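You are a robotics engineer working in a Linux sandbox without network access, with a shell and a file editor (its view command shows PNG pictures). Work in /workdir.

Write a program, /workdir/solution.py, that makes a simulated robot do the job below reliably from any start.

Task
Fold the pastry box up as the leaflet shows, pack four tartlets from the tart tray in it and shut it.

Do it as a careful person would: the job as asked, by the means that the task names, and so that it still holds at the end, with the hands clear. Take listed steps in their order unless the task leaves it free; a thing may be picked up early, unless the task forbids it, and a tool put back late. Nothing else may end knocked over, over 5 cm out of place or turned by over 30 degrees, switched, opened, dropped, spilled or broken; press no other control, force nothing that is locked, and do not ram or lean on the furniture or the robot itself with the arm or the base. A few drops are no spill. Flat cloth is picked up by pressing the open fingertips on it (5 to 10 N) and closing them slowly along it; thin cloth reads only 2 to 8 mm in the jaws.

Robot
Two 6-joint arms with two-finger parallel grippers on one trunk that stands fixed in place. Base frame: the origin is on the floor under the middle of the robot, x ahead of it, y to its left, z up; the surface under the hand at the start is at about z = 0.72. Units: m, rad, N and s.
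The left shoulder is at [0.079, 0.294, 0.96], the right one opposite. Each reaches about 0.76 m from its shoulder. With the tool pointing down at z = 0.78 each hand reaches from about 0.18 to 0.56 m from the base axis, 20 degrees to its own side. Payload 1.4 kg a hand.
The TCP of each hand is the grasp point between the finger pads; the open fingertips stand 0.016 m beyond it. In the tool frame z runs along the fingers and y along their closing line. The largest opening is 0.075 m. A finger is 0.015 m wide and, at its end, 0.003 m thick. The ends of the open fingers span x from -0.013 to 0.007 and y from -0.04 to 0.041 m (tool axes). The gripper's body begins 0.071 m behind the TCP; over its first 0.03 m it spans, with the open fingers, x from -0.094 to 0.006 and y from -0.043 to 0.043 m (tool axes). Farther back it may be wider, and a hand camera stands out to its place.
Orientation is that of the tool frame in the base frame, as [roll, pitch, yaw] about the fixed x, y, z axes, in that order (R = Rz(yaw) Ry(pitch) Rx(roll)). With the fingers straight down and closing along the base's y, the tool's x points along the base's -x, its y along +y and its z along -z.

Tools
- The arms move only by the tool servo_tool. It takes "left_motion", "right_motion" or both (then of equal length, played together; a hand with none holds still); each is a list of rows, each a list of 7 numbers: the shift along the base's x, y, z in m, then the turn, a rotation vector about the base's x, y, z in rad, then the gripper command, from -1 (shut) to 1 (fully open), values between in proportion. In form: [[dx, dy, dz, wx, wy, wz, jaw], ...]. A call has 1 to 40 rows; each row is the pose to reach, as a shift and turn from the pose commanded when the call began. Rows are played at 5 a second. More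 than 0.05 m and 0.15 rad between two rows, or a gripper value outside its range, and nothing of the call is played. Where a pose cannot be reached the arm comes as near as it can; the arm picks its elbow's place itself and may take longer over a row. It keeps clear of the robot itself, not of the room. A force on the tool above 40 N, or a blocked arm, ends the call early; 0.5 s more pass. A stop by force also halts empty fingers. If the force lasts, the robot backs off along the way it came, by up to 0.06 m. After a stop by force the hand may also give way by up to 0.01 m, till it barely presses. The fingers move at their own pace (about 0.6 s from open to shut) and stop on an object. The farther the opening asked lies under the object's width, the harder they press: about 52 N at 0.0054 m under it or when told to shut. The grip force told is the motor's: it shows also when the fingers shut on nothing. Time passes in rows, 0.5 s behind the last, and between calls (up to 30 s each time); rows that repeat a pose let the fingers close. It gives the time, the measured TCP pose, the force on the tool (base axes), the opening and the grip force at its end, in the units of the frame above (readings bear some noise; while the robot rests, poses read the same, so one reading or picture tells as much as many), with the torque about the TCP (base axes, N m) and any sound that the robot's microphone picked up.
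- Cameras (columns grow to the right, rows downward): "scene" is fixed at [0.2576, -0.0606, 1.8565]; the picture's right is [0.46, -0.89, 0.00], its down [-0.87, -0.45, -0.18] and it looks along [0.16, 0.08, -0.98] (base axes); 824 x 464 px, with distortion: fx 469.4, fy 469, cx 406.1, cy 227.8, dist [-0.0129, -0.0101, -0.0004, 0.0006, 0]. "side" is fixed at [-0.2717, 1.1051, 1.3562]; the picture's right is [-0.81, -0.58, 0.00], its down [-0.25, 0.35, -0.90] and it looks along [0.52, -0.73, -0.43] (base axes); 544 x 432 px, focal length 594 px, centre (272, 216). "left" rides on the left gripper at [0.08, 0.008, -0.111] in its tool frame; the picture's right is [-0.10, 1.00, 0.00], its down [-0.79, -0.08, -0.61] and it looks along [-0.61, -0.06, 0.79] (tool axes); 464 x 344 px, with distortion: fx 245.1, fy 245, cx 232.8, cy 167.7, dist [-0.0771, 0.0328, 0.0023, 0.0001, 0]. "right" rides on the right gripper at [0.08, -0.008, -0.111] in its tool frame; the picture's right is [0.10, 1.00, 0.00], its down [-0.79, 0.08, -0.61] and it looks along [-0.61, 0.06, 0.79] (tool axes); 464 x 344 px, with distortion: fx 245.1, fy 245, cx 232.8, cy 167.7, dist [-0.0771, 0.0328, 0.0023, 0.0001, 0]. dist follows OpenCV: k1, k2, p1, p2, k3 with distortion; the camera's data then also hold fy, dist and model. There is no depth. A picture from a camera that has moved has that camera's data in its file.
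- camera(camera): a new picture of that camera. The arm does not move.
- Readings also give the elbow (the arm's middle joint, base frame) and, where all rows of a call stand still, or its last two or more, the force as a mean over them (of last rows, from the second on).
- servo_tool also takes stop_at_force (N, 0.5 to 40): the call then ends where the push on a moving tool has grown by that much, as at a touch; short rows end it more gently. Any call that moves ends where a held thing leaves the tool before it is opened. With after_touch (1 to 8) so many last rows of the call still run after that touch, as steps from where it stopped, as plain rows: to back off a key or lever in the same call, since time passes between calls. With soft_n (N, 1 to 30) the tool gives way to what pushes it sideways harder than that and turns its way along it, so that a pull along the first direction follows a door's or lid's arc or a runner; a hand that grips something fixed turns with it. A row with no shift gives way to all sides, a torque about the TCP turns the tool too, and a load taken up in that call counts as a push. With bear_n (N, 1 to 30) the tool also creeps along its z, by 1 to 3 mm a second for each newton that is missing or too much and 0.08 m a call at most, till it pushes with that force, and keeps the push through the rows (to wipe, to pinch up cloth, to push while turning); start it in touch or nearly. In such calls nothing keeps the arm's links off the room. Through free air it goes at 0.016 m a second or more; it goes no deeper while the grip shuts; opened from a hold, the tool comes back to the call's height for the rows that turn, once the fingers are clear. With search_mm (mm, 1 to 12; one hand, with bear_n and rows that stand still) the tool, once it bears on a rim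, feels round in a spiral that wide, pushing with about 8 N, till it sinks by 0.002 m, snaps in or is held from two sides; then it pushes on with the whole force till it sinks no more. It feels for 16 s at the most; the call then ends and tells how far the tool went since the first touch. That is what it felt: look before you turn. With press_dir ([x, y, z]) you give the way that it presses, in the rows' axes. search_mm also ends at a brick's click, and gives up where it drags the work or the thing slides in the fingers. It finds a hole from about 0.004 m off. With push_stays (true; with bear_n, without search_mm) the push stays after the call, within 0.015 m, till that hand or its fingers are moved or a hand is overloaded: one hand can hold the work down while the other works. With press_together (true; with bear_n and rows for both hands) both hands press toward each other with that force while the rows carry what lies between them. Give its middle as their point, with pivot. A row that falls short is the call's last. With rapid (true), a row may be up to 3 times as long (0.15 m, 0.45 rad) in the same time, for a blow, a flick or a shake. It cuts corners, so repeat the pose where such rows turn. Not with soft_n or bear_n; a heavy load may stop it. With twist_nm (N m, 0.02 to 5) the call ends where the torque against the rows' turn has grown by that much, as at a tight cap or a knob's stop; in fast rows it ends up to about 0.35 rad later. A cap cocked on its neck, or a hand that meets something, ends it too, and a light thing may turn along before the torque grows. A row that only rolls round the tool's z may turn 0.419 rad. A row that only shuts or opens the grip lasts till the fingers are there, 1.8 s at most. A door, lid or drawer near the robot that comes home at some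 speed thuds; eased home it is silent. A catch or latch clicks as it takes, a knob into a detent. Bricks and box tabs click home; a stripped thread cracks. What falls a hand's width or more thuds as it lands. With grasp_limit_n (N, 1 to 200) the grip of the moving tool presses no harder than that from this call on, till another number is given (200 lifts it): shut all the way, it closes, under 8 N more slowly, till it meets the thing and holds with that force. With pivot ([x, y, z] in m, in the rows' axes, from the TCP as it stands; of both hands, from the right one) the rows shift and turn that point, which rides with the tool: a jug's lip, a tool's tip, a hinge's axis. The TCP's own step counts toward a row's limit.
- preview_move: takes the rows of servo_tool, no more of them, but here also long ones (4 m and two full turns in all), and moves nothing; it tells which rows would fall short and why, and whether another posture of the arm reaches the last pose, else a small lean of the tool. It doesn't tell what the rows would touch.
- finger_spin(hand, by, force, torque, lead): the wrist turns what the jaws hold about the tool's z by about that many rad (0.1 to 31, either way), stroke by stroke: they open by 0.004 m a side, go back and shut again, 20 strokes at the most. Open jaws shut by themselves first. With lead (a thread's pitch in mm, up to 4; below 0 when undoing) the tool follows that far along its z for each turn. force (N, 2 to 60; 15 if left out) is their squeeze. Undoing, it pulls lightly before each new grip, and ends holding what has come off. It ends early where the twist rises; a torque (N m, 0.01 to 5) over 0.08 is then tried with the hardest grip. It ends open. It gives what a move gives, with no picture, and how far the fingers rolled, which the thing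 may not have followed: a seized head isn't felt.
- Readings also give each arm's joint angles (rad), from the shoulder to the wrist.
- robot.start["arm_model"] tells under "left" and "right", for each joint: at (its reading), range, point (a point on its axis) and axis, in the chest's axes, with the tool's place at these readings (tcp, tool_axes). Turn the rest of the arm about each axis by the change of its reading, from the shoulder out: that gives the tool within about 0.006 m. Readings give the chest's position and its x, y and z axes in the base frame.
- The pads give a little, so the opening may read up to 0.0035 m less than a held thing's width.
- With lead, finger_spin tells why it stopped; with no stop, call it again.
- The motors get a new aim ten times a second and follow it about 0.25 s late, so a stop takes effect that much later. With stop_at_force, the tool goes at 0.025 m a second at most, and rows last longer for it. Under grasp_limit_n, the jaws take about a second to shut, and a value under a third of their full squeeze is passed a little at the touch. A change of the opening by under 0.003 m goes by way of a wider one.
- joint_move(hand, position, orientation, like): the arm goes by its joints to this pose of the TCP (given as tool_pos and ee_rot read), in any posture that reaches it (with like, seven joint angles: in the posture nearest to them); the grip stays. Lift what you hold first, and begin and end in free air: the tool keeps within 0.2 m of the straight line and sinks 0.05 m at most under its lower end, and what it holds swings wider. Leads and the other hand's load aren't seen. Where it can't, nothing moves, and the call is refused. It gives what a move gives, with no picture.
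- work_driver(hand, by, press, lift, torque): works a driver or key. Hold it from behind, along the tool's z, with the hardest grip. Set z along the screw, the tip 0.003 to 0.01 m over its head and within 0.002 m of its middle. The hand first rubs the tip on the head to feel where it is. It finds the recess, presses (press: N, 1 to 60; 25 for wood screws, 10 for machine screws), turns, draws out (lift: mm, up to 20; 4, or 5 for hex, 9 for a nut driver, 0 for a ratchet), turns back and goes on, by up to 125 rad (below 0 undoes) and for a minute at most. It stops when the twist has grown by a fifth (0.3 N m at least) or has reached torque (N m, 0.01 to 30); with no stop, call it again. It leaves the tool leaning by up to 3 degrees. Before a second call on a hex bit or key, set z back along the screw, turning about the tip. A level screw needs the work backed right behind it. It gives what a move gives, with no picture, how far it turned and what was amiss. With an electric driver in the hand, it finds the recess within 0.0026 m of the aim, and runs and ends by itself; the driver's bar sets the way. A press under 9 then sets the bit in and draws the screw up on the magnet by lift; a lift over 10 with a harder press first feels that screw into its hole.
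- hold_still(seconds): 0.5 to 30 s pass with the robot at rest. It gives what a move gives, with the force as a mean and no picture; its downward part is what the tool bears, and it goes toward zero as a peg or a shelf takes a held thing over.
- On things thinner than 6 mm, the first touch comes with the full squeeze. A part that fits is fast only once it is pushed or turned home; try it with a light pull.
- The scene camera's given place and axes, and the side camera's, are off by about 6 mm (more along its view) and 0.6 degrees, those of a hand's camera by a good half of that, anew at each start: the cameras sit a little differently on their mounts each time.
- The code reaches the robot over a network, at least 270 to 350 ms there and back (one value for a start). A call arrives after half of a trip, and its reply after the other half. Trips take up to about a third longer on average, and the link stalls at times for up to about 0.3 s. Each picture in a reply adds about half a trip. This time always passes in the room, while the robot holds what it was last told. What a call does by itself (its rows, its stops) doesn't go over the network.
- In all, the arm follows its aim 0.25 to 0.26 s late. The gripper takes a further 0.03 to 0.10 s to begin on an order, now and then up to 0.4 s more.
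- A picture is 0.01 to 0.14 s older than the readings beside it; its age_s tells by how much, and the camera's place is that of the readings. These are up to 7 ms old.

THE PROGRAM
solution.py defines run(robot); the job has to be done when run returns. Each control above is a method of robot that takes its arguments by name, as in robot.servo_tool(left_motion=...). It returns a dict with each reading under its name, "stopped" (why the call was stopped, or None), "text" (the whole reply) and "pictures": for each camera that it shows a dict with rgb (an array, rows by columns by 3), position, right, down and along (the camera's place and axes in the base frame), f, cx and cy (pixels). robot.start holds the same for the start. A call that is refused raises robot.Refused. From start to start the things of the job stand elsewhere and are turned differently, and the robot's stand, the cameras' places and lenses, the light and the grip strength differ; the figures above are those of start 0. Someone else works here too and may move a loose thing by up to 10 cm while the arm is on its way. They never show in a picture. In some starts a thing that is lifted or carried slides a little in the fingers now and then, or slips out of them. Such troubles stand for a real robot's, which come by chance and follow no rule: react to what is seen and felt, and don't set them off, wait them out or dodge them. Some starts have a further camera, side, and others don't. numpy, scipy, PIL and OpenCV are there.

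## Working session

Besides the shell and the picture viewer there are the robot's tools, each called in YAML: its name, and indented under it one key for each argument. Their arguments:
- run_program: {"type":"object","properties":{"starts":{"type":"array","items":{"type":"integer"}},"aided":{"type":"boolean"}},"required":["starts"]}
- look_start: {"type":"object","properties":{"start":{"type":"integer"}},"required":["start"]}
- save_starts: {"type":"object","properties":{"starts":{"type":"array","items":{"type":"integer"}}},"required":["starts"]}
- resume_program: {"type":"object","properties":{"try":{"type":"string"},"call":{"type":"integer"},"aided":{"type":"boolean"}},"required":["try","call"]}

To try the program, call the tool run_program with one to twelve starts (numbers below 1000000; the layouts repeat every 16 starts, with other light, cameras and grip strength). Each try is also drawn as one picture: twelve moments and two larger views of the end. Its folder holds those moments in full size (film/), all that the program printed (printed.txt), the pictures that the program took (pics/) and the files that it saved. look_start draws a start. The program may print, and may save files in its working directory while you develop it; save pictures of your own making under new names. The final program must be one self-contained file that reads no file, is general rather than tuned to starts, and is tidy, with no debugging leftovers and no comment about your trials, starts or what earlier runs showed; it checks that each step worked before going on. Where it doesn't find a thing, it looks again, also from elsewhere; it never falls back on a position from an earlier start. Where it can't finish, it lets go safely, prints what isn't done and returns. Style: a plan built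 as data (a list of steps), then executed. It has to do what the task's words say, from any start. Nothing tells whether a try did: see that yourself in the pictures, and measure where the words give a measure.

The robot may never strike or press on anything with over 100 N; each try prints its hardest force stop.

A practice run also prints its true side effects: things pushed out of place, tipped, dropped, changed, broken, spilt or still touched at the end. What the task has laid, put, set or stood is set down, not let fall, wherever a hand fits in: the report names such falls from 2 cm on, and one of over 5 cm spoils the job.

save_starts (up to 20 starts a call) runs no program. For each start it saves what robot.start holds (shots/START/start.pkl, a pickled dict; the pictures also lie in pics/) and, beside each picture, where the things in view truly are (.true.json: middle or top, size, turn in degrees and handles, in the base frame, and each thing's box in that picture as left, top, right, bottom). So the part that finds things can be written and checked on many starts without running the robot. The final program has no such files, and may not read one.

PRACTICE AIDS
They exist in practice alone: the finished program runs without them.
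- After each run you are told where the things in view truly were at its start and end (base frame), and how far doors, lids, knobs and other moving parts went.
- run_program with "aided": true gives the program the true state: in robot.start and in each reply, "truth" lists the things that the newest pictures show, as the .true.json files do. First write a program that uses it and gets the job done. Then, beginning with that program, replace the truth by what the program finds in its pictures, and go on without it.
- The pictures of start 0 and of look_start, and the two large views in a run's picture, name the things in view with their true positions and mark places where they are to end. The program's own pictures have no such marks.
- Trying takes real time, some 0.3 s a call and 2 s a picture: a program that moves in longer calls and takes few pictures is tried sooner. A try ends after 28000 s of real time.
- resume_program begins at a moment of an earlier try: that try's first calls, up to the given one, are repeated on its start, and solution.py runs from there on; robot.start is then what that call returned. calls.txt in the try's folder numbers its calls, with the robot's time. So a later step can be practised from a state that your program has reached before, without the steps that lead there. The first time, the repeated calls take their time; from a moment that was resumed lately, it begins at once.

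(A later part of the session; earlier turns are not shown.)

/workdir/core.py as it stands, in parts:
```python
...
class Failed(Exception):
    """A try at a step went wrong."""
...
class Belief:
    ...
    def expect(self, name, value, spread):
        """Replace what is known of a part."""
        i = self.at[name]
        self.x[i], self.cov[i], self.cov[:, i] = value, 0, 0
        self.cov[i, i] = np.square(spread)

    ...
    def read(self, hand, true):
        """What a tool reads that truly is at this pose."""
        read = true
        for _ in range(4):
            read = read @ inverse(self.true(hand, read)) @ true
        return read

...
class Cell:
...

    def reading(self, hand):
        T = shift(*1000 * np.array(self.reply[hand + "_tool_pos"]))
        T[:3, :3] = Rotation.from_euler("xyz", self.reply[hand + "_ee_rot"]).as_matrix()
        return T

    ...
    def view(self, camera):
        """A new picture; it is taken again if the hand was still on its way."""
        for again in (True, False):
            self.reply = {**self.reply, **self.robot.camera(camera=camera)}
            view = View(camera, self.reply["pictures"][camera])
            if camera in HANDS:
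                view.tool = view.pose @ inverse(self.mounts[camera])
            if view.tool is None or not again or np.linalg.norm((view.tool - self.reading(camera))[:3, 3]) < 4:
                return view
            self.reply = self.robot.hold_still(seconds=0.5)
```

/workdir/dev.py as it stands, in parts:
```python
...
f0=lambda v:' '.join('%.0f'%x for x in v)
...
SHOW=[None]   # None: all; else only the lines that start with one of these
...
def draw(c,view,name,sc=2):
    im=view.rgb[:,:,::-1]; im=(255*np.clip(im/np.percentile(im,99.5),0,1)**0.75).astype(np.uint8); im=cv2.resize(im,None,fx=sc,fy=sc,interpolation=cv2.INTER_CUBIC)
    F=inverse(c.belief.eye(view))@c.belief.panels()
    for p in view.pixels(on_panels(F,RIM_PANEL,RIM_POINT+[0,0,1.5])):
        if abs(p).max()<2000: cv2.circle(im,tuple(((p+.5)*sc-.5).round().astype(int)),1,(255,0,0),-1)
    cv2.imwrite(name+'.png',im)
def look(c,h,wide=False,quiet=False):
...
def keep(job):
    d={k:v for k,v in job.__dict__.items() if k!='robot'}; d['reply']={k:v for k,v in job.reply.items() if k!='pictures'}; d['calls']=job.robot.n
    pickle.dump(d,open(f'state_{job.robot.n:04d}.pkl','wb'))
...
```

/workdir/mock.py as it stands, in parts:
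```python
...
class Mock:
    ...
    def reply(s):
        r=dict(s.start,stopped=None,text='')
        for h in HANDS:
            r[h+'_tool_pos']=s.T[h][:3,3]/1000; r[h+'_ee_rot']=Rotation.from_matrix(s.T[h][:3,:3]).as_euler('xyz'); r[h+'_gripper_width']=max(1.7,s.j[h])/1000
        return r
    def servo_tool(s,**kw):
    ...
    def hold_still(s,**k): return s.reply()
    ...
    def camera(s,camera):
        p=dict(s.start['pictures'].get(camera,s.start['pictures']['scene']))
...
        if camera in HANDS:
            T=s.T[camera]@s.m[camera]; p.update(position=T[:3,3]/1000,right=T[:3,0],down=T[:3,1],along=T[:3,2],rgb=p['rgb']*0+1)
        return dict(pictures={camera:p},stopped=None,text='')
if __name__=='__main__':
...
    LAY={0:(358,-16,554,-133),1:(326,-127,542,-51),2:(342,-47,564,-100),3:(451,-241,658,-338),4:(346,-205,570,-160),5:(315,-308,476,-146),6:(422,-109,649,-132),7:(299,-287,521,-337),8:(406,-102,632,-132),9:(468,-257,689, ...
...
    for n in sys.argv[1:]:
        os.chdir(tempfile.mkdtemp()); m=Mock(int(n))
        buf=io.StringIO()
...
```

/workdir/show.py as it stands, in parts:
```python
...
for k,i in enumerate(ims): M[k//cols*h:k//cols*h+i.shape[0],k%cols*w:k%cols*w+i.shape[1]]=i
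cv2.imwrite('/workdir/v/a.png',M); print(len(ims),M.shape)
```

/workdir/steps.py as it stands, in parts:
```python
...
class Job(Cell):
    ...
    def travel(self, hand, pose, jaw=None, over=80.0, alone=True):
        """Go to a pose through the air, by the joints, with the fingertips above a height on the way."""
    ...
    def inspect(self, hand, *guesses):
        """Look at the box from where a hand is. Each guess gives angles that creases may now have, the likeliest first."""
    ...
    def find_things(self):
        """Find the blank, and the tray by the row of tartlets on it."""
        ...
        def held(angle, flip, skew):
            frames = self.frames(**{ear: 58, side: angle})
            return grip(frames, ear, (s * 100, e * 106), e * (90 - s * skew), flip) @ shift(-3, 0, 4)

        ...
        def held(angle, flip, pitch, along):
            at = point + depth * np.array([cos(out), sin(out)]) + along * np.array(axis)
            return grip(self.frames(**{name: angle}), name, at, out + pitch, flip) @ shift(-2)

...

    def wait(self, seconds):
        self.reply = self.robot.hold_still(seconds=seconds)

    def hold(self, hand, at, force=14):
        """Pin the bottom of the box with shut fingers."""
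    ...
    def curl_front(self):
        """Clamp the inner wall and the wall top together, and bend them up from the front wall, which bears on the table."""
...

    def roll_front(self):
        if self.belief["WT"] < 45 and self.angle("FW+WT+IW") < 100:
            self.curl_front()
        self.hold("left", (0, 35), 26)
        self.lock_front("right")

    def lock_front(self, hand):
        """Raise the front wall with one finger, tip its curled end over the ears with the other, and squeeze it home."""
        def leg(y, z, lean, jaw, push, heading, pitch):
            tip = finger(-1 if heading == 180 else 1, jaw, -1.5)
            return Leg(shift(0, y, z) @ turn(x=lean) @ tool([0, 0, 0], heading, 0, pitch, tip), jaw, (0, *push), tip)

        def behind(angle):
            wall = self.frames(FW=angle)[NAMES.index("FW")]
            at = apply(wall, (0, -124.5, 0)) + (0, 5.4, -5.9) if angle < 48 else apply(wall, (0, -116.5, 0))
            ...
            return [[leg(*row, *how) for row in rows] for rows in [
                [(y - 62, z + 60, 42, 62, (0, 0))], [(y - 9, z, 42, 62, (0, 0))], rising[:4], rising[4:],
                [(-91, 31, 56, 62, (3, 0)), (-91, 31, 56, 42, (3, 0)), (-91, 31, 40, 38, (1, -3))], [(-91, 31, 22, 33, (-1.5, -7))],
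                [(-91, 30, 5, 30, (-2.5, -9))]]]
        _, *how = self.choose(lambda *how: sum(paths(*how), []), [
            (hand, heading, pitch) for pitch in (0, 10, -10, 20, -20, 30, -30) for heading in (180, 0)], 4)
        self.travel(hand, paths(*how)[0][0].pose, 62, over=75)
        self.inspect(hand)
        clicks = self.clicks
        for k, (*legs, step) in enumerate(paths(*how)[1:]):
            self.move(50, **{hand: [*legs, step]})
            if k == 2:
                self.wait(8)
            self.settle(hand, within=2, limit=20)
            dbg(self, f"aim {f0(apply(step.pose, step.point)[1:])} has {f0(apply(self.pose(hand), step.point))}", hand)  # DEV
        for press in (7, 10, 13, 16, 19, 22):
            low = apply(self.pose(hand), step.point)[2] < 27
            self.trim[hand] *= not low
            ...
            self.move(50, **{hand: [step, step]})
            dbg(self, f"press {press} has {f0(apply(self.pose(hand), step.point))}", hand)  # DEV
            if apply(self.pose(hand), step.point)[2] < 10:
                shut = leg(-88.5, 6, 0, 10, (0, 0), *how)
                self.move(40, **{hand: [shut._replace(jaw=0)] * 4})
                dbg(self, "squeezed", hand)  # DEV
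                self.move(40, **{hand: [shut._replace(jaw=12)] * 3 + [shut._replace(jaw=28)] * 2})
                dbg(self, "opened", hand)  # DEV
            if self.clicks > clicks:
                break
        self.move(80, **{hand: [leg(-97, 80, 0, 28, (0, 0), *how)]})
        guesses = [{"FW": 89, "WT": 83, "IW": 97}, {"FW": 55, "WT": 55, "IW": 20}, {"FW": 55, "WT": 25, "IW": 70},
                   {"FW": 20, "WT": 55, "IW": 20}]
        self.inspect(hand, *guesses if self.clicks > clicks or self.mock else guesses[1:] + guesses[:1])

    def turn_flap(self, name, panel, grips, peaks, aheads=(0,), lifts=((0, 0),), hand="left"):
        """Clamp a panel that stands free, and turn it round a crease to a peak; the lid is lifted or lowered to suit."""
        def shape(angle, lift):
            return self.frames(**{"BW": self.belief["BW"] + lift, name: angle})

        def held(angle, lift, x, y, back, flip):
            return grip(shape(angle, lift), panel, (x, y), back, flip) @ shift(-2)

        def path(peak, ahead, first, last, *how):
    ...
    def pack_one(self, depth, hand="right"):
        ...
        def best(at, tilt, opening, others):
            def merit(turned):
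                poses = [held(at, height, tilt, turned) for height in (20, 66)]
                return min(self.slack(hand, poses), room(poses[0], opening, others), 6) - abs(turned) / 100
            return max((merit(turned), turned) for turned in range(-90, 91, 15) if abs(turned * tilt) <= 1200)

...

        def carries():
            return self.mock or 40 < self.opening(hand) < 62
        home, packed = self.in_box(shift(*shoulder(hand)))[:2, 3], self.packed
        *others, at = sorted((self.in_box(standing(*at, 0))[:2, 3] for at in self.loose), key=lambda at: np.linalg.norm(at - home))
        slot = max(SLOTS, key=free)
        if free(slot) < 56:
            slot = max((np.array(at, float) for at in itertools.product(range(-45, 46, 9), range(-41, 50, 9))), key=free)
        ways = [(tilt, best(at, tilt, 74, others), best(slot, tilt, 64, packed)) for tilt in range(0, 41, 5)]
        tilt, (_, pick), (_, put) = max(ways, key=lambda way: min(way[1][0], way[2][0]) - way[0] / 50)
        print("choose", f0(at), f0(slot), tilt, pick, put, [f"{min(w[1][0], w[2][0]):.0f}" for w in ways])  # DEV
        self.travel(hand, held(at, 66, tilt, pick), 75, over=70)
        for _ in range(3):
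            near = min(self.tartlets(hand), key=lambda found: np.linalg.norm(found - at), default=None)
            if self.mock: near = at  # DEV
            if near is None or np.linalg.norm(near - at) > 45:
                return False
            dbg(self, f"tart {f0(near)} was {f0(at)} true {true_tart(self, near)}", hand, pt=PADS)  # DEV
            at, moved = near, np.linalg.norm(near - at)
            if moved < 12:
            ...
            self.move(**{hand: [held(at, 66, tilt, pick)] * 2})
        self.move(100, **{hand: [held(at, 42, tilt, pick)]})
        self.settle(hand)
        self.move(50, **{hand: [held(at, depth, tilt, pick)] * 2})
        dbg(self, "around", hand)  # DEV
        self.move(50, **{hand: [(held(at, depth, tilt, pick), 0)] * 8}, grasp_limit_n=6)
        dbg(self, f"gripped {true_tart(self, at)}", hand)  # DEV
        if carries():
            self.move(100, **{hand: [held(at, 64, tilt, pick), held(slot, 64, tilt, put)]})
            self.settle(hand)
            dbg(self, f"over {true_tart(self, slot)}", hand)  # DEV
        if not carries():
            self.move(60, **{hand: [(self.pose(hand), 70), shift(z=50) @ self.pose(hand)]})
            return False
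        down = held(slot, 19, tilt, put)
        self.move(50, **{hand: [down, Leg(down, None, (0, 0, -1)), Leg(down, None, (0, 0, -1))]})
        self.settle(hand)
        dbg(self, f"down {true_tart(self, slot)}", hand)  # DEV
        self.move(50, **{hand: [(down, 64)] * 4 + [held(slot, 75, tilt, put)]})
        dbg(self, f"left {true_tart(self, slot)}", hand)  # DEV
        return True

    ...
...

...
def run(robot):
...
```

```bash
        self.move(50, **{hand: [(down, 64)] * 4 + [held(slot, 75, tilt, put)]})
        dbg(self, f"left {true_tart(self, slot)}", hand)  # DEV
        return True

''')
rep('''        start = self.belief["BW"] + self.belief["LID"]
        wall = np.interp(angle, [min(start, 105), 110]''','''        wall = np.interp(angle, [min(self.angle("BW+LID"), 105), 110]''')
rep('start = self.belief["BW"] + self.belief["LID"]','start = min(self.angle("BW+LID"), 150)')
rep('self.travel(hand, *path(*how)[0], over=max(80, self.height() + 15))','self.travel(hand, *path(*how)[0])')
rep('self.travel(hand, path(*how)[0], 0, over=self.height() + 15)','self.travel(hand, path(*how)[0], 0)')
cut('    def prop_front(','    def lower_lid(','')
rep('''        self.view("scene"); dbg(self, "pushed", *HANDS)  # DEV''','''        dbg(self, "pushed", *HANDS)  # DEV''')
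cut('    def take_lid(',None,'''    def take_lid(self, hand="right"):
        """Take the lid over with open fingers: one lies on it, the other stands before its flap. Returns the hand's stance."""
        def path(*how):
            on = self.before_flap(5, 0, *how)
            return [shift(0, -4, 35) @ on.pose, on]
        self.holder = None
        _, *how = self.choose(lambda *how: path(*how) + [self.fork(*row, *how) for row in TUCKING], [
            (hand, heading, pitch) for heading in (180, 0) for pitch in (0, 10, -10, 20, -20, 30, -30)], 4)
        self.holder = other(hand)
        pose = self.goal[hand].pose
        self.move(80, **{hand: [pose, shift(0, -25, 50) @ pose]})
        self.travel(hand, path(*how)[0], 75)
        self.inspect(hand, {"LID": 70})
        self.move(50, **{hand: path(*how)})
        self.settle(hand)
        dbg(self, "forked", *HANDS)  # DEV
        pose, self.holder = self.goal[other(hand)].pose, hand
        self.move(80, **{other(hand): [pose @ shift(z=-50)]})
        return how

    def tuck_in(self, how, hand="right"):
        """Bend the lid's flap in, steer it behind the front wall and press the lid down."""
        self.inspect(hand, {"LID": 73})
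        self.move(40, **{hand: [self.before_flap(-1, 2, *how)]})
        dbg(self, f"touch {f0(apply(self.pose(hand), self.goal[hand].point)[1:])} for {f0(apply(self.goal[hand].pose, self.goal[hand].point)[1:])}", hand)  # DEV
        for k, row in enumerate(TUCKING):
            leg = self.fork(*row, *how)
            self.move(50, **{hand: [leg]})
            dbg(self, f"raw {f0(apply(self.pose(hand), leg.point)[1:])}")  # DEV
            if k not in (0, 3, 5):
                self.settle(hand, within=1.5, limit=10 if k < 7 else 5)
            if k in (2, 4, 7):
                self.trim[hand] *= 0
            if k in (1, 4): self.view(hand)  # DEV
            dbg(self, f"aim {f0(apply(leg.pose, leg.point)[1:])} has {f0(apply(self.pose(hand), leg.point)[1:])} left {f0(self.lag('left')[:3])}", hand)  # DEV
        self.holder, prop = None, self.goal[other(hand)].pose
        self.move(60, **{hand: [leg.pose, shift(0, -15, 80) @ leg.pose], other(hand): [prop, shift(0, 30, 70) @ prop]})

    def shut(self):
        self.prop("right", -90, 0, [(heading, lean, aside) for aside in (0, 15) for lean in (45, 38, 52) for heading in (180, 150, 210)])
        self.lower_lid()
        how = self.take_lid()
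        self.prop("left", 82, 70, [(90, -26, 0)], -3)
        self.tuck_in(how)
        self.belief.expect("LID", 66, 10)
        self.park("left")
        self.wait(8)
        self.hover("right", (0, -60), 150)
        self.inspect("right", {"BW": 87, "LID": 93, "TUCK": 85}, {"BW": 80, "LID": 66, "TUCK": 64})

    def angle(self, creases):
        """The sum of the angles of creases, given as "A+B"."""
        return sum(self.belief[name] for name in creases.split("+"))

    def put_back(self):
        """Take the box back to where it is meant to be, if it has been moved."""
        if self.target is None or self.holder or self.angle("BW+LID") > 100:
            return
        off = self.belief["box"] - self.target
        if np.hypot(*off[:2]) > 35 or abs(off[2]) > 18:
            if self.packed:
                self.hold_front(self.target)
                self.let_go()
            else:
                self.slide(self.target)

    def do(self, step):
        """Try a step till its creases have their angles; after a failed try the box is searched for anew."""
        def reached():
            return all(self.angle(creases) >= least for creases, least in step.goal.items())
        for attempt in range(step.tries):
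            self.relocated = attempt > 0
            try:
                if self.relocated:
                    for name in {name for creases in step.goal for name in creases.split("+")}:
                        self.belief.loosen(name, 15)
                    self.locate()
                    self.survey("left", (0, 0))
                    if step.goal and reached():
                        return
                self.put_back()
                step.action(self, *step.arguments)
                if reached():
                    return
                reason = "the fold did not stay"
            except (Failed, self.robot.Refused) as failure:
                reason = str(failure)
            print("  !!", self.robot.n, step.name, "failed:", reason[:100])  # DEV
        raise Failed(reason)

    def clear_hands(self):
        self.let_go()
        for hand in HANDS:
            try:
                self.park(hand)
            except (Failed, self.robot.Refused) as failure:
                print(f"The {hand} hand is not back at its place: {failure}")


# ------------------------------------------------------------------ the plan
# A goal gives the least angles that creases must have after the step. A place is the box's x, y and turn.

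Step = namedtuple("Step", "name action arguments goal tries", defaults=((), {}, 4))
PLAN = [
    Step("find the blank and the tray", Job.find_things),
    Step("learn how the left arm is off", Job.calibrate, ["left"]),
    Step("slide the blank between the arms", Job.place_blank, [(380, 175, 0)]),
    Step("learn how the right arm is off", Job.calibrate, ["right"]),
    Step("raise the right side", Job.raise_side, ["RS", "RBE", (385, 175, 10), (385, 175, -5)], {"RS": 38}),
    Step("raise the left side", Job.raise_side, ["LS", "LBE", (385, 175, -5), (385, 165, 0)], {"LS": 38}),
    Step("set the right side upright", Job.bend, ["RS", (147, 143, 139), (76, 84), 14, 10], {"RS": 70}),
    Step("set the left side upright", Job.bend, ["LS", (147, 143, 139), (76, 84), 14, 10, (385, 165, 0)], {"LS": 70}),
    Step("fold the left back ear in", Job.fold_ear, ["left", "LBE", 80], {"LBE": 60}),
    Step("fold the right back ear in", Job.fold_ear, ["left", "RBE", 80], {"RBE": 60}),
    Step("fold the left front ear in", Job.fold_ear, ["right", "LFE", 70], {"LFE": 52}),
    Step("fold the right front ear in", Job.fold_ear, ["right", "RFE", 70], {"RFE": 52}),
    Step("raise the front wall", Job.tip_over, ["FW", (385, 165, 0)], {"FW": 12}),
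    Step("roll the inner wall over the ears and lock it", Job.roll_front, [], {"FW": 84, "WT": 65}),
    Step("raise the back wall", Job.tip_over, ["BW", (370, 170, 4)], {"BW": 15}),
    Step("raise the lid", Job.raise_lid, [(385, 175, 20)], {"BW": 30}),
    Step("fold the right wing in", Job.fold_wing, ["RW", (385, 175, 20)], {"RW": 76}),
    Step("fold the left wing in", Job.fold_wing, ["LW", (385, 175, 5)], {"LW": 76}),
    Step("fold the lid's flap in", Job.fold_tuck, [(385, 175, 5)], {"TUCK": 45}),
    Step("bring the box to the tray", Job.bring_to_tray, [(385, 80, 0)]),
    Step("pack four tartlets", Job.pack, [4]),
    Step("shut the lid", Job.shut, [], {"BW+LID": 170}),
]


def run(robot):
    job = Job(robot)
    job = begin(robot, Job)  # DEV
    for k, step in enumerate(PLAN):
        if not job.step <= k <= job.last: continue  # DEV
        try:
            job.do(step)
        except Failed as failure:
            print(f"Could not {step.name}: {failure}. Not done: " + "; ".join(step.name for step in PLAN[k:]) + ".")
            break
        finished(job, k, step)  # DEV
    job.clear_hands()
''')
open('steps.py','w').write(s)

s=open('core.py').read()
rep('''        self.reply = self.robot.servo_tool(**motions, **options)
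''','''        self.reply = self.robot.servo_tool(**motions, **options)
        self.clicks += "click" in self.reply["text"]
''')
rep('''        self.robot, self.reply, self.belief = robot, robot.start, Belief()
''','''        self.robot, self.reply, self.belief, self.clicks = robot, robot.start, Belief(), 0
''')
rep('''                self.drift = np.linalg.norm((view.tool - self.reading(camera))[:3, 3])  # DEV
''','')
rep('''        self.debug = dict(play=self["play"].copy(), n=len(uv), found=int(found.sum()) if len(uv) >= 15 else 0, eye=self.eye(view))
''','')
open('core.py','w').write(s)

s=open('dev.py').read()
cut('def dbg(','def keep(job)','''def dbg(c,tag,*hands,view=None,pt=None,names=()):
    n=getattr(c.robot,'n',0)
    if view is not None and not getattr(c,'mock',0): draw(c,view,f'fit{n:03d}')
    if view is not None:
        ang=truth(c)[1]
        tag+=''.join(f' {k}={c.belief[k]:.0f}~{c.belief.spread(k):.0f}' for k in CREASES if k in names or abs(ang.get(k,c.belief[k])-c.belief[k])>9)
    c.lax=1; say(c,f'{n} '+tag,*hands,pt=pt)
FIRST=[0]; LAST=[99]; PREP=[None]
def begin(robot,cls):
    "a fresh job, or the saved one of the moment that is resumed"
    t=robot.start['time_s']; job=cls.__new__(cls)
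    if t<0.5:
        job.__init__(Counted(robot,0)); job.step=FIRST[0]; job.last=LAST[0]; job.mock=type(robot).__name__=='Mock'
        if job.mock: from_truth(job); job.belief.x[job.belief.at['box'][2]]=(job.belief['box'][2]+90)%360-90
        if PREP[0]: PREP[0](job)
        return job
    best=None
    for f in glob.glob('/workdir/runs/*/state_*.pkl'):
        if int(f[14:17])<96: continue
        d=pickle.load(open(f,'rb')); r=d['reply']
        e=abs(r['time_s']-t)/1000+sum(np.abs(np.array(r[h+'_tool_pos'])-robot.start[h+'_tool_pos']).sum() for h in HANDS)
        if best is None or e<best[0]-1e-9 or (abs(e-best[0])<1e-9 and f>best[1]): best=(e,f,d)
    e,f,d=best; print('resumed',f[14:],'%.4f'%e); n=d.pop('calls'); job.__dict__.update(d); job.robot=Counted(robot,n); job.mock=False; job.reply={**d['reply'],**robot.start}; job.last=LAST[0]
    if PREP[0]: PREP[0](job)
    return job
''')
cut('def play(job','def keepview','''def finished(job,k,step):
    job.step=k+1; job.reply=job.robot.hold_still(seconds=0.5); keep(job)
    say(job,f'== step {k} {step.action.__name__} {[x for x in step.arguments if isinstance(x,(str,int))]} call {job.robot.n} t{job.reply["time_s"]:.0f}')
def aid(c,view,guesses):
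    box,ang=truth(c)
    if not c.mock: pickle.dump(dict(camera=view.camera,pic=c.reply['pictures'][view.camera],tool=view.tool,belief=c.belief,guesses=guesses,ang=ang,box=box,jaw=dict(c.jaw)),open(f'view{c.robot.n:03d}.pkl','wb'))

''')
open('dev.py','w').write(s)
open('solution.py','w').write('''import sys; sys.path.insert(0,'/workdir')
import dev
from steps import *
dev.SHOW[0]=('  !! XX','Could','The ')
''')
s=open('mock.py').read()
rep("if camera in HANDS:\n","if camera=='scene': p['rgb']=s.scene\n        if camera in HANDS:\n")
rep("        c=Cell(s);","        s.scene=s.start['pictures']['scene']['rgb']; s.tarts=[1000*np.array(t['centre'][:2]) for t in s.start['truth'] if t['name']=='tartlet']\n        c=Cell(s);")
rep("    import solution,io,contextlib; dev.SHOW[0]=None\n","""    import solution,io,contextlib,steps; dev.SHOW[0]=None
    LAY={0:(358,-16,554,-133),1:(326,-127,542,-51),2:(342,-47,564,-100),3:(451,-241,658,-338),4:(346,-205,570,-160),5:(315,-308,476,-146),6:(422,-109,649,-132),7:(299,-287,521,-337),8:(406,-102,632,-132),9:(468,-257,689,-198),10:(454,-104,607,-273),11:(310,-375,473,-216),12:(394,-118,622,-139),13:(490,-259,717,-235),14:(450,-59,657,-154),15:(387,-247,613,-278)}
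    steps.Job.tartlets=lambda c,cam:[c.in_box(standing(*p,0))[:2,3] for p in np.linspace(LAY[int(n)][:2],LAY[int(n)][2:],4)]
    core.Belief.see_box=lambda *a,**k:0.0
    core.Belief.find_box=lambda s,v:(0,s)
    core.Belief.see_fingers=lambda *a:True
""")
rep("if 'choose' in l))","if 'choose' in l or '==' in l or '!!' in l or 'Could' in l))")
open('mock.py','w').write(s)
EOF
grep -n "click" runs/075_start7/all.txt | head -3; grep -n "mock" steps.py | grep -v DEV; (time python3 mock.py 0 > m0.txt 2>m0.err) 2>&1 | grep real & (python3 mock.py 13 > m13.txt 2>m13.err); wait; for f in m0 m13; do sed -E 's/choose //; s/ call .*//; s/== step//' $f.txt | tr '\n' ';' | sed -E 's/(; [0-9]+ [a-z_]+ [^;]*);/\1\n/g'; echo; cut -c1-110 $f.err | uniq | head -40; done
```

```text
17:  !! 227 heard: click, click
18:227 opened | r -1.4 -82.7 6.9 F -1 -1 1 w27.6 | box -0 -0 1 y-1 t0 RS89 LS88 RFE89 LFE89 RBE80 LBE82 FW89 WT81 IW98 heard: click, click
680:        self.inspect(hand, *guesses if self.clicks > clicks or self.mock else guesses[1:] + guesses[:1])
798:            return self.mock or 40 < self.opening(hand) < 62
real	1m6.959s
 0 find_things [];left 0 0 slack 25;left 0 0 slack 38;left 0 0 slack 38;left 0 0 slack 48; 1 calibrate ['left']
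 2 place_blank [];right 30 80 slack 9;right 30 0 slack 10;right 30 80 slack 7;right 30 40 slack 23; 3 calibrate ['right']
left 90 10 slack 16;left 0 58 -1 5 slack 5;left 31 58 -1 36 slack 7;left 0 slack 23; 4 raise_side ['RS', 'RBE']
left 90 0 slack 12;left 0 50 -1 15 slack 2;left 26 66 -1 52 slack 4;left 0 slack 46; 5 raise_side ['LS', 'LBE']
left 147 76 -1 15 0 slack 2; 6 bend ['RS', 14, 10]
left 139 76 1 -30 -40 slack 3; 7 bend ['LS', 14, 10]
right 180 30 17 slack 12;left -160 0 slack 6; 8 fold_ear ['left', 'LBE', 80]
left -120 10 slack 5; 9 fold_ear ['left', 'RBE', 80]
left 180 30 -85 slack 20;right 160 30 slack 4; 10 fold_ear ['right', 'LFE', 70]
right -80 30 slack 6; 11 fold_ear ['right', 'RFE', 70]
left 56 LS 1 0 0 slack 11; 12 tip_over ['FW']
left 125 20 0 -15 1 slack 6;left 180 30 -84 slack 20;right 180 30 slack 10; 13 roll_front []
left 72 RS 1 0 0 slack 5; 14 tip_over ['BW']
right -25 -15 1 slack 8;left 100 15 0 0 0 296 90 -1 slack 4; 15 raise_lid []
left 135 0 20 25 98 259 90 -1 slack 4;left 142 15 0 0 98 259 60 -1 slack 4;left 150 15 0 0 98 259 45 1 slack 3; 16 fold_wing ['RW']
left 100 0 0 0 -98 259 135 -1 slack 0;left 150 0 0 0 -98 259 105 1 slack 3; 17 fold_wing ['LW']
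left 104 0 0 -20 0 299 90 -1 slack 3; 18 fold_tuck []
 19 bring_to_tray [];right 30 slack 29;201 -293 33 37 35 0 0 ['-42', '-42', '-40', '-29', '-18', '-7', '3', '6', '6']; 20 pack [4]
right 180 38 15 slack 7;left 180 10 slack 12;right 180 20 slack 5;left 90 -26 0 slack 8;right 20 slack 17; 21 shut []
start 0 calls 262 rows 2081;
!! line [1036, 982, 736, 719, 62] {'reach left': -3} {'left': array([  -4.,   27.,   76.,   87.,  112., -119.]
!! line [1036, 982, 736, 710, 62] {'arms': -2} {}
!! line [1036, 982, 740, 719, 62] {'reach left': -2} {'left': array([-17.,  30.,  75.,  88., 124., -27.])}
!! line [1036, 982, 940, 857, 140, 62] {'reach right': -7} {'right': array([ 39.,  34., 115.,  -7., 110.,  41.
!! line [1036, 982, 944, 928, 62] {'arms': -16} {}
!! line [1036, 982, 944, 928, 62] {'arms': -10} {}
!! line [1036, 982, 944, 931, 62] {'arms': -18} {}
!! line [1036, 982, 944, 928, 62] {'arms': -10} {}
 0 find_things [];left 0 0 slack 13;left 0 0 slack 31;left 0 0 slack 20;left 0 0 slack 39; 1 calibrate ['left']
left 0 slack 30;left 0 slack 39;left 0 slack 39;left 0 slack 39; 2 place_blank []
right 30 40 slack 12;right 20 0 slack 8;right 30 40 slack 11;right 30 0 slack 25; 3 calibrate ['right']
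left 90 20 slack 15;left 0 42 -1 -10 slack 6;left 22 58 -1 27 slack 6;left 43 58 -1 48 slack 7;left 0 slack 12; 4 raise_side ['RS', 'RBE']
left 90 0 slack 12;left 0 58 -1 25 slack 6;left 31 66 -1 56 slack 2;left 0 slack 43; 5 raise_side ['LS', 'LBE']
left 147 84 -1 15 0 slack 4; 6 bend ['RS', 14, 10]
left 139 76 1 -45 0 slack 5; 7 bend ['LS', 14, 10]
right 180 30 38 slack 20;left -160 0 slack 6; 8 fold_ear ['left', 'LBE', 80]
left -120 10 slack 5; 9 fold_ear ['left', 'RBE', 80]
left 180 30 -74 slack 20;right 160 10 slack 7; 10 fold_ear ['right', 'LFE', 70]
right -80 30 slack 6; 11 fold_ear ['right', 'RFE', 70]
right 56 LS -1 15 0 slack 11; 12 tip_over ['FW']
left 125 10 20 -40 1 slack 3;left 180 30 -73 slack 20;right 180 10 slack 12; 13 roll_front []
left 72 RS 1 0 0 slack 5; 14 tip_over ['BW']
right -25 -15 1 slack 8;left 100 15 0 0 0 296 90 -1 slack 4; 15 raise_lid []
left 135 0 20 25 98 259 90 -1 slack 4;left 142 15 0 0 98 259 60 -1 slack 4;left 150 15 0 0 98 259 45 1 slack 3; 16 fold_wing ['RW']
left 100 0 0 0 -98 259 135 -1 slack 0;left 150 0 0 0 -98 259 105 1 slack 3; 17 fold_wing ['LW']
left 104 0 0 -20 0 299 90 -1 slack 3; 18 fold_tuck []
 19 bring_to_tray [];right 20 slack 25;332 -315 33 37 40 0 0 ['-75', '-74', '-72', '-61', '-50', '-40', '-29', '-19', '-9']; 20 pack [4]
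right 180 45 0 slack 7;left 180 0 slack 10;right 180 10 slack 14;left 90 -26 0 slack 8;right 10 slack 14; 21 shut []
start 13 calls 279 rows 2262;
!! line [1036, 982, 736, 719, 62] {'reach left': -3} {'left': array([  -4.,   27.,   76.,   87.,  112., -119.]
!! line [1036, 982, 736, 710, 62] {'arms': -2} {}
!! line [1036, 982, 740, 719, 62] {'reach left': -2} {'left': array([-17.,  30.,  75.,  88., 124., -27.])}
!! line [1036, 982, 773, 807, 140, 62] {'reach right': -9} {'right': array([ 6., 80., 20., 36., 90.,  0.])}
!! line [1036, 982, 773, 818, 62] {'reach right': -8} {'right': array([ 6., 81., 24., 32., 90.,  0.])}
!! line [1036, 982, 773, 820, 62] {'reach right': -8} {'right': array([ 6., 83., 24., 29., 90.,  0.])}
!! line [1036, 982, 773, 822, 62] {'reach right': -8} {'right': array([ 6., 83., 24., 29., 90.,  0.])}
!! line [1036, 982, 773, 825, 62] {'reach right': -9} {'right': array([49., 46., 89.,  2., 90.,  0.])}
!! line [1036, 982, 944, 928, 62] {'arms': -17} {}
!! line [1036, 982, 944, 928, 62] {'arms': -18} {}
!! line [1036, 982, 944, 931, 62] {'arms': -18} {}
!! line [1036, 982, 944, 931, 62] {'arms': -10} {}
!! line [1036, 982, 944, 928, 62] {'arms': -2} {}
```

```bash
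cd /workdir && cat > ed.py <<'EOF'
class F:
    def __init__(s,p): s.p=p; s.s=open(p).read()
    def rep(s,a,b,n=1):
        assert s.s.count(a)>=1,a
        assert n==0 or s.s.count(a)==n,(a,s.s.count(a))
        s.s=s.s.replace(a,b)
    def cut(s,a,b,new):
        assert s.s.count(a)==1,(a,s.s.count(a))
        i=s.s.index(a); j=s.s.index(b,i) if b else len(s.s); s.s=s.s[:i]+new+s.s[j:]
    def __enter__(s): return s
    def __exit__(s,t,*a):
        if t is None: open(s.p,'w').write(s.s)
EOF
python3 - <<'EOF'
from ed import F
with F('core.py') as f:
    f.rep('''        self.reply = self.robot.servo_tool(**motions, **options)
        self.clicks += "click" in self.reply["text"]
''','''        self.note(self.robot.servo_tool(**motions, **options))
''')
    f.rep('''    def reading(self, hand):''','''    def note(self, reply):
        self.reply = {**self.reply, **reply}
        self.clicks += "click" in reply["text"]

    def wait(self, seconds):
        self.note(self.robot.hold_still(seconds=seconds))

    def reading(self, hand):''')
    f.rep('self.reply = {**self.reply, **self.robot.camera(camera=camera)}','self.note(self.robot.camera(camera=camera))')
    f.rep('self.reply = self.robot.hold_still(seconds=0.5)','self.wait(0.5)')
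with F('steps.py') as f:
    f.rep('''    def wait(self, seconds):
        self.reply = self.robot.hold_still(seconds=seconds)

''','')
    f.cut('    def roll_front(','    def lock_front(','''    def roll_front(self):
        if not self.clicks:
            if self.belief["WT"] < 45 and self.angle("FW+WT+IW") < 100:
                self.curl_front()
            self.hold("left", (0, 35), 26)
            self.lock_front("right")
        if not self.clicks:
            raise Failed("the tabs did not click")

''')
    f.rep('''        clicks = self.clicks
''','''        self.clicks += self.mock  # DEV
''')
    f.rep('if self.clicks > clicks:','if self.clicks:')
    f.cut('        guesses = [{"FW": 89','    def turn_flap(','''        states = [(89, 83, 97)] if self.clicks else [(55, 55, 20), (55, 25, 70), (20, 55, 20), (83, 60, 105)]
        self.inspect(hand, *(dict(zip(("FW", "WT", "IW"), state)) for state in states))

''')
    f.rep('Job.roll_front, [], {"FW": 84, "WT": 65}),','Job.roll_front),')
    f.rep('''            return self.mock or 40 < self''','''            if self.mock: return True  # DEV
            return 40 < self''')
    f.cut('        ways = [(tilt, best','        self.travel(hand, held(at, 66','''        picks = {tilt: best(at, tilt, 74, others) for tilt in range(0, 51, 5)}
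        puts = {tilt: best(slot, tilt, 64, packed) for tilt in range(0, 46, 5)}
        tilt, lean = max(((a, b) for a in picks for b in puts if abs(a - b) <= 10),
                         key=lambda ab: min(picks[ab[0]][0], puts[ab[1]][0]) - ab[0] / 50 - abs(ab[0] - ab[1]) / 3)
        pick, put = picks[tilt][1], puts[lean][1]
        print("choose", f0(at), f0(slot), tilt, lean, pick, put, f"{picks[tilt][0]:.0f} {puts[lean][0]:.0f}")  # DEV
''')
    f.rep('held(slot, 64, tilt, put)','held(slot, 64, lean, put)')
    f.rep('held(slot, 19, tilt, put)','held(slot, 19, lean, put)')
    f.rep('held(slot, 75, tilt, put)','held(slot, 75, lean, put)')
with F('dev.py') as f:
    f.rep("cv2.imwrite(name+'.png',im)","cv2.imwrite(name+'.jpg',im,[1,85])")
    f.rep("job.reply=job.robot.hold_still(seconds=0.5); keep(job)","job.wait(0.5); keep(job)")
EOF
cat > fits.py <<'EOF'
# fits.py RUN:START:CALL ... -> v/a.png   (CALL: a fit picture, or pNNN for the robot's own picture number)
import cv2,numpy as np,sys,glob,os
cols=int(sys.argv[1]); sc=float(sys.argv[2]); ims=[]
for a in sys.argv[3:]:
    r,s,cs=a.split(':')
    for c in cs.split(','):
        d=f'/workdir/runs/{int(r):03d}_start{s}'
        if c[0]=='p': i=cv2.imread(glob.glob(f'{d}/pics/{int(c[1:]):03d}_*.png')[0]); i=cv2.resize((255*np.clip(i/np.percentile(i,99.5),0,1)**0.75).astype(np.uint8),None,fx=2,fy=2)
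        else: i=cv2.imread(f'{d}/fit{int(c):03d}.jpg')
        k=sc*928/i.shape[1]; i=cv2.resize(i,None,fx=k,fy=k,interpolation=cv2.INTER_AREA); cv2.putText(i,f'{s}:{c}',(3,14),0,0.5,(0,255,255),1); ims.append(i)
h=max(i.shape[0] for i in ims); w=max(i.shape[1] for i in ims)
M=np.zeros(((len(ims)+cols-1)//cols*h,min(cols,len(ims))*w,3),np.uint8)
for k,i in enumerate(ims): M[k//cols*h:k//cols*h+i.shape[0],k%cols*w:k%cols*w+i.shape[1]]=i
cv2.imwrite('/workdir/v/a.png',M); print(len(ims),M.shape)
EOF
cat > mk.py <<'EOF'
# dry run of some steps: L=layout python3 mk.py FIRST LAST [angles like BW=50, box=(x,y,yaw)]
import sys,mock,dev,os,tempfile,time
from steps import *
os.chdir(tempfile.mkdtemp()); dev.SHOW[0]=('choose','  !!','Could')
n=int(os.environ.get("L",7)); mock.patch(n); m=mock.Mock(n)
def prep(j):
    j.find_things()
    for k,v in dict(RS=88,LS=88,RFE=90,LFE=90,RBE=82,LBE=82,FW=90,WT=81,IW=98).items(): j.belief.expect(k,v,1)
    j.belief.expect('box',(385,165,0),1)
    for a in sys.argv[3:]: k,v=a.split('='); j.belief.expect(k,eval(v),1)
    j.target=j.belief['box']; dev.FIRST[0]=0
dev.FIRST[0],dev.LAST[0]=map(int,sys.argv[1:3]); dev.PREP[0]=prep
t=time.time(); run(m); print('choose time',round(time.time()-t),m.n,m.rows)
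EOF
python3 - <<'EOF'
from ed import F
with F('/workdir/mock.py') as f:
    f.rep("if __name__=='__main__':\n    import solution,io,contextlib,steps; dev.SHOW[0]=None\n","def patch(n):\n    import steps\n")
    f.rep("    for n in sys.argv[1:]:\n","if __name__=='__main__':\n    import solution,io,contextlib; dev.SHOW[0]=None\n    for n in sys.argv[1:]:\n        patch(n)\n")
EOF
df -h /workdir | tail -1; du -sh runs; (L=13 python3 mk.py 19 20 BW=40 RW=88 LW=87 TUCK=60 2>&1 | cut -c1-120) & L=9 python3 mk.py 19 20 BW=40 RW=88 LW=87 TUCK=60 2>&1 | cut -c1-120; wait
```

```text
/dev/vda        252G  3.4G   78G   5% /
1.9G	runs
!! line [1039, 985, 743, 472, 140, 62] {'reach right': -5} {'right': array([50., 55., 57., 56., 79., 49.])}
choose right 0 -15 1 slack 9
choose right 20 slack 25
choose 304 -278 33 37 45 45 0 15 3 4
choose time 3 20 217
!! line [1039, 985, 743, 472, 140, 62] {'reach right': -5} {'right': array([50., 55., 57., 56., 79., 49.])}
!! line [1039, 985, 772, 810, 140, 62] {'reach right': -7} {'right': array([ 6., 70., 44., 18., 90.,  0.])}
choose right 0 -15 1 slack 9
choose right 20 slack 25
choose 332 -315 33 37 45 45 0 15 -0 4
choose time 3 20 221
```

run_program:
  starts: [16,17,18,19,20,22,25,26,27,29,30,31]
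  aided: true

```text
start 16: the program ran to its end; ended at 1060 s after 445 calls; force stops 1, the hardest at 40 N; side effects: none; picture: runs/096_start16/film.png
truly, at the start (base frame, m): pastry box middle [0.398, 0.245, 0.721], turned 11.0 degrees; tartlet middle [0.358, -0.016, 0.733], turned -123.0 degrees; pastry box inside top [0.397, 0.246, 0.723], turned 11.0 degrees; tartlet middle [0.554, -0.133, 0.733], turned -54.0 degrees; tartlet middle [0.427, -0.051, 0.733], turned -100.0 degrees; tartlet middle [0.486, -0.098, 0.733], turned -77.0 degrees; pastry box left front ear middle [0.32, 0.122, 0.721], turned to 0.0 degrees (shut 90.0, open 0.0); pastry box left side middle [0.299, 0.226, 0.721], turned to 0.0 degrees (shut 90.0, open 0.0); pastry box front wall middle [0.418, 0.141, 0.721], turned to -0.0 degrees (shut 90.0, open 0.0); pastry box wall top middle [0.422, 0.12, 0.721], turned to 0.0 degrees (shut 90.0, open 0.0); tart tray middle [0.456, -0.074, 0.724], turned -123.0 degrees; pastry box inner wall middle [0.426, 0.099, 0.721], turned to 0.0 degrees (shut 90.0, open 0.0); hopper lid middle [0.41, -0.307, 0.736], turned -90.0 degrees; pastry box left back ear middle [0.28, 0.328, 0.721], turned to 0.0 degrees (shut 90.0, open 0.0); pastry box right front ear middle [0.516, 0.16, 0.721], turned to 0.0 degrees (shut 90.0, open 0.0); pastry box back wall middle [0.378, 0.348, 0.721], turned to -0.0 degrees (shut 90.0, open 0.0)
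truly, at the end (base frame, m): pastry box middle [0.395, 0.239, 0.721], turned 9.0 degrees; tartlet middle [0.355, -0.032, 0.733], turned -120.0 degrees; pastry box inside top [0.395, 0.241, 0.723], turned 9.0 degrees; tartlet middle [0.557, -0.139, 0.733], turned -50.0 degrees; tartlet middle [0.425, -0.063, 0.733], turned -97.0 degrees; tartlet middle [0.487, -0.108, 0.733], turned -74.0 degrees; pastry box lid flap middle [0.349, 0.536, 0.722], turned to 0.0 degrees (shut 90.0, open 0.0); pastry box left lid wing middle [0.274, 0.43, 0.722], turned to 0.4 degrees (shut 90.0, open 0.0); pump valve middle [0.32, -0.407, 0.73], turned -90.0 degrees; pastry box lid middle [0.364, 0.442, 0.722], turned to -0.1 degrees (shut 90.0, open 0.0); push bar middle [0.302, -0.65, 0.732], turned -90.0 degrees; seal ring middle [0.395, -0.482, 0.724], turned -90.0 degrees; seal ring middle [0.395, -0.407, 0.724], turned -90.0 degrees; pastry box left back ear middle [0.317, 0.315, 0.745], turned to 80.2 degrees (shut 90.0, open 0.0); pastry box right lid wing middle [0.453, 0.459, 0.722], turned to 0.8 degrees (shut 90.0, open 0.0); pastry box back wall middle [0.379, 0.343, 0.722], turned to 0.1 degrees (shut 90.0, open 0.0)
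truly, parts that move: pastry box left front ear turns from 90 (shut) to 0 (open) degrees: 0 at the start, -4.6 to 142.9 on the way, 82 at the end; pastry box left side turns from 90 (shut) to 0 (open) degrees: 0 at the start, -0.3 to 137.6 on the way, 74.6 at the end; pastry box front wall turns from 90 (shut) to 0 (open) degrees: -0 at the start, -0 to 102.8 on the way, 60.1 at the end; pastry box wall top turns from 90 (shut) to 0 (open) degrees: 0 at the start, 0 to 115.9 on the way, 36.2 at the end; pastry box inner wall turns from 90 (shut) to 0 (open) degrees: 0 at the start, -7.1 to 12.8 on the way, 0.6 at the end; pastry box left back ear turns from 90 (shut) to 0 (open) degrees: 0 at the start, -4.8 to 156.6 on the way, 80.2 at the end; pastry box right front ear turns from 90 (shut) to 0 (open) degrees: 0 at the start, -22.6 to 149 on the way, 86.7 at the end; pastry box back wall turns from 90 (shut) to 0 (open) degrees: -0 at the start, -4.2 to 0.5 on the way, 0.1 at the end
Could not roll the inner wall over the ears and lock it: the tabs did not click. Not done: roll the inner wall over the ears and lock it; raise the back wall; raise the lid; fold the right wing in; fold the left wing in; fold the lid's flap in; bring the box to the tray; pack four tartlets; shut the lid.

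start 17: the program ran to its end; ended at 922 s after 407 calls; force stops 0; side effects: none; picture: runs/096_start17/film.png
truly, at the start (base frame, m): pastry box middle [0.283, 0.138, 0.721], turned 21.0 degrees; tartlet middle [0.472, -0.081, 0.733], turned -27.0 degrees; pastry box inside top [0.282, 0.14, 0.723], turned 21.0 degrees; tartlet middle [0.542, -0.051, 0.733], turned -4.0 degrees; tartlet middle [0.326, -0.127, 0.733], turned -73.0 degrees; tartlet middle [0.397, -0.096, 0.733], turned -50.0 degrees; pastry box inner wall middle [0.336, -0.001, 0.721], turned to 0.0 degrees (shut 90.0, open 0.0); tart tray middle [0.434, -0.089, 0.724], turned -73.0 degrees; pastry box wall top middle [0.328, 0.019, 0.721], turned to 0.0 degrees (shut 90.0, open 0.0); pastry box left front ear middle [0.227, 0.004, 0.721], turned to 0.0 degrees (shut 90.0, open 0.0); pastry box front wall middle [0.32, 0.04, 0.721], turned to -0.0 degrees (shut 90.0, open 0.0); pastry box right side middle [0.377, 0.174, 0.721], turned to 0.0 degrees (shut 90.0, open 0.0); pastry box back wall middle [0.246, 0.237, 0.721], turned to -0.0 degrees (shut 90.0, open 0.0); pastry box right front ear middle [0.414, 0.074, 0.721], turned to 0.0 degrees (shut 90.0, open 0.0); pastry box left side middle [0.189, 0.103, 0.721], turned to 0.0 degrees (shut 90.0, open 0.0); pastry box right back ear middle [0.339, 0.271, 0.721], turned to 0.0 degrees (shut 90.0, open 0.0)
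truly, at the end (base frame, m): pastry box middle [0.386, 0.167, 0.722], turned 3.0 degrees; tartlet middle [0.475, -0.102, 0.733], turned -32.0 degrees; pastry box inside top [0.386, 0.169, 0.723], turned 3.0 degrees; tartlet middle [0.548, -0.078, 0.733], turned -9.0 degrees; tartlet middle [0.327, -0.135, 0.733], turned -78.0 degrees; tartlet middle [0.4, -0.111, 0.733], turned -55.0 degrees; pastry box lid flap middle [0.372, 0.46, 0.774], turned to 0.0 degrees (shut 90.0, open 0.0); seal ring middle [0.295, -0.532, 0.724], turned -90.0 degrees; pump valve middle [0.22, -0.457, 0.73], turned -90.0 degrees; seal ring middle [0.295, -0.457, 0.724], turned -90.0 degrees; pump barrel middle [0.38, -0.457, 0.755], turned -90.0 degrees; pastry box left lid wing middle [0.286, 0.367, 0.746], turned to -1.5 degrees (shut 90.0, open 0.0); pastry box lid middle [0.376, 0.369, 0.746], turned to 18.7 degrees (shut 90.0, open 0.0); hopper lid middle [0.31, -0.357, 0.736], turned -90.0 degrees; push bar middle [0.202, -0.7, 0.732], turned -90.0 degrees; piston middle [0.455, -0.532, 0.769], turned -90.0 degrees
truly, parts that move: pastry box inner wall turns from 90 (shut) to 0 (open) degrees: 0 at the start, -0.4 to 110.1 on the way, 98 at the end; pastry box wall top turns from 90 (shut) to 0 (open) degrees: 0 at the start, -0.3 to 106.4 on the way, 80.8 at the end; pastry box left front ear turns from 90 (shut) to 0 (open) degrees: 0 at the start, -7.3 to 133.5 on the way, 89.4 at the end; pastry box front wall turns from 90 (shut) to 0 (open) degrees: -0 at the start, -0 to 91.2 on the way, 89.2 at the end; pastry box right side turns from 90 (shut) to 0 (open) degrees: 0 at the start, -0.8 to 143.8 on the way, 88.1 at the end; pastry box back wall turns from 90 (shut)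 to 0 (open) degrees: -0 at the start, -8.6 to 3.2 on the way, -1.6 at the end; pastry box right front ear turns from 90 (shut) to 0 (open) degrees: 0 at the start, -17.5 to 139.2 on the way, 89.4 at the end; pastry box left side turns from 90 (shut) to 0 (open) degrees: 0 at the start, -0.4 to 139.5 on the way, 88.1 at the end
Could not raise the back wall: the fold did not stay. Not done: raise the back wall; raise the lid; fold the right wing in; fold the left wing in; fold the lid's flap in; bring the box to the tray; pack four tartlets; shut the lid.

start 18: the program ran to its end; ended at 1065 s after 430 calls; force stops 0; side effects: none; picture: runs/096_start18/film.png
truly, at the start (base frame, m): pastry box middle [0.46, 0.165, 0.721], turned -7.0 degrees; tartlet middle [0.564, -0.1, 0.733], turned 74.0 degrees; pastry box inside top [0.46, 0.167, 0.723], turned -7.0 degrees; tartlet middle [0.418, -0.059, 0.733], turned 120.0 degrees; tartlet middle [0.489, -0.087, 0.733], turned 97.0 degrees; tartlet middle [0.342, -0.047, 0.733], turned 143.0 degrees; pastry box left side middle [0.361, 0.177, 0.721], turned to 0.0 degrees (shut 90.0, open 0.0); pastry box left back ear middle [0.373, 0.281, 0.721], turned to 0.0 degrees (shut 90.0, open 0.0); pastry box back wall middle [0.473, 0.27, 0.721], turned to -0.0 degrees (shut 90.0, open 0.0); tart tray middle [0.453, -0.073, 0.724], turned 74.0 degrees; pastry box left front ear middle [0.348, 0.072, 0.721], turned to 0.0 degrees (shut 90.0, open 0.0); pastry box front wall middle [0.448, 0.061, 0.721], turned to -0.0 degrees (shut 90.0, open 0.0); pastry box left lid wing middle [0.394, 0.383, 0.721], turned to 0.0 degrees (shut 90.0, open 0.0); pastry box wall top middle [0.445, 0.039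, 0.721], turned to 0.0 degrees (shut 90.0, open 0.0); hopper lid middle [0.41, -0.357, 0.736], turned -90.0 degrees; pastry box inner wall middle [0.442, 0.018, 0.721], turned to 0.0 degrees (shut 90.0, open 0.0)
truly, at the end (base frame, m): pastry box middle [0.374, 0.173, 0.721], turned 5.0 degrees; tartlet middle [0.564, -0.107, 0.733], turned 81.0 degrees; pastry box inside top [0.374, 0.175, 0.723], turned 5.0 degrees; tartlet middle [0.414, -0.083, 0.733], turned 127.0 degrees; tartlet middle [0.488, -0.103, 0.733], turned 104.0 degrees; tartlet middle [0.338, -0.079, 0.733], turned 150.0 degrees; pastry box lid flap middle [0.353, 0.414, 0.869], turned to -1.2 degrees (shut 90.0, open 0.0); pastry box left lid wing middle [0.268, 0.34, 0.804], turned to 1.2 degrees (shut 90.0, open 0.0); pump valve middle [0.32, -0.457, 0.73], turned -90.0 degrees; pastry box lid middle [0.359, 0.346, 0.802], turned to 6.0 degrees (shut 90.0, open 0.0); seal ring middle [0.395, -0.532, 0.724], turned -90.0 degrees; seal ring middle [0.395, -0.457, 0.724], turned -90.0 degrees; push bar middle [0.302, -0.7, 0.732], turned -90.0 degrees; pastry box right lid wing middle [0.436, 0.345, 0.814], turned to 89.2 degrees (shut 90.0, open 0.0); pump barrel middle [0.48, -0.457, 0.755], turned -90.0 degrees; hopper lid middle [0.41, -0.357, 0.736], turned -90.0 degrees
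truly, parts that move: pastry box left side turns from 90 (shut) to 0 (open) degrees: 0 at the start, -0.2 to 136.4 on the way, 88.8 at the end; pastry box left back ear turns from 90 (shut) to 0 (open) degrees: 0 at the start, -2.4 to 155 on the way, 83.5 at the end; pastry box back wall turns from 90 (shut) to 0 (open) degrees: -0 at the start, -4.6 to 69.2 on the way, 39.1 at the end; pastry box left front ear turns from 90 (shut) to 0 (open) degrees: 0 at the start, -2.8 to 138.9 on the way, 89.4 at the end; pastry box front wall turns from 90 (shut) to 0 (open) degrees: -0 at the start, -0 to 92.6 on the way, 89.2 at the end; pastry box left lid wing turns from 90 (shut) to 0 (open) degrees: 0 at the start, 0 to 1.5 on the way, 1.2 at the end; pastry box wall top turns from 90 (shut) to 0 (open) degrees: 0 at the start, 0 to 112.7 on the way, 90.1 at the end; pastry box inner wall turns from 90 (shut) to 0 (open) degrees: 0 at the start, -0.6 to 111 on the way, 88.8 at the end
Could not fold the left wing in: the left hand did not get to its place. Not done: fold the left wing in; fold the lid's flap in; bring the box to the tray; pack four tartlets; shut the lid.

start 19: the program ran to its end; ended at 951 s after 399 calls; force stops 0; side effects: none; picture: runs/096_start19/film.png
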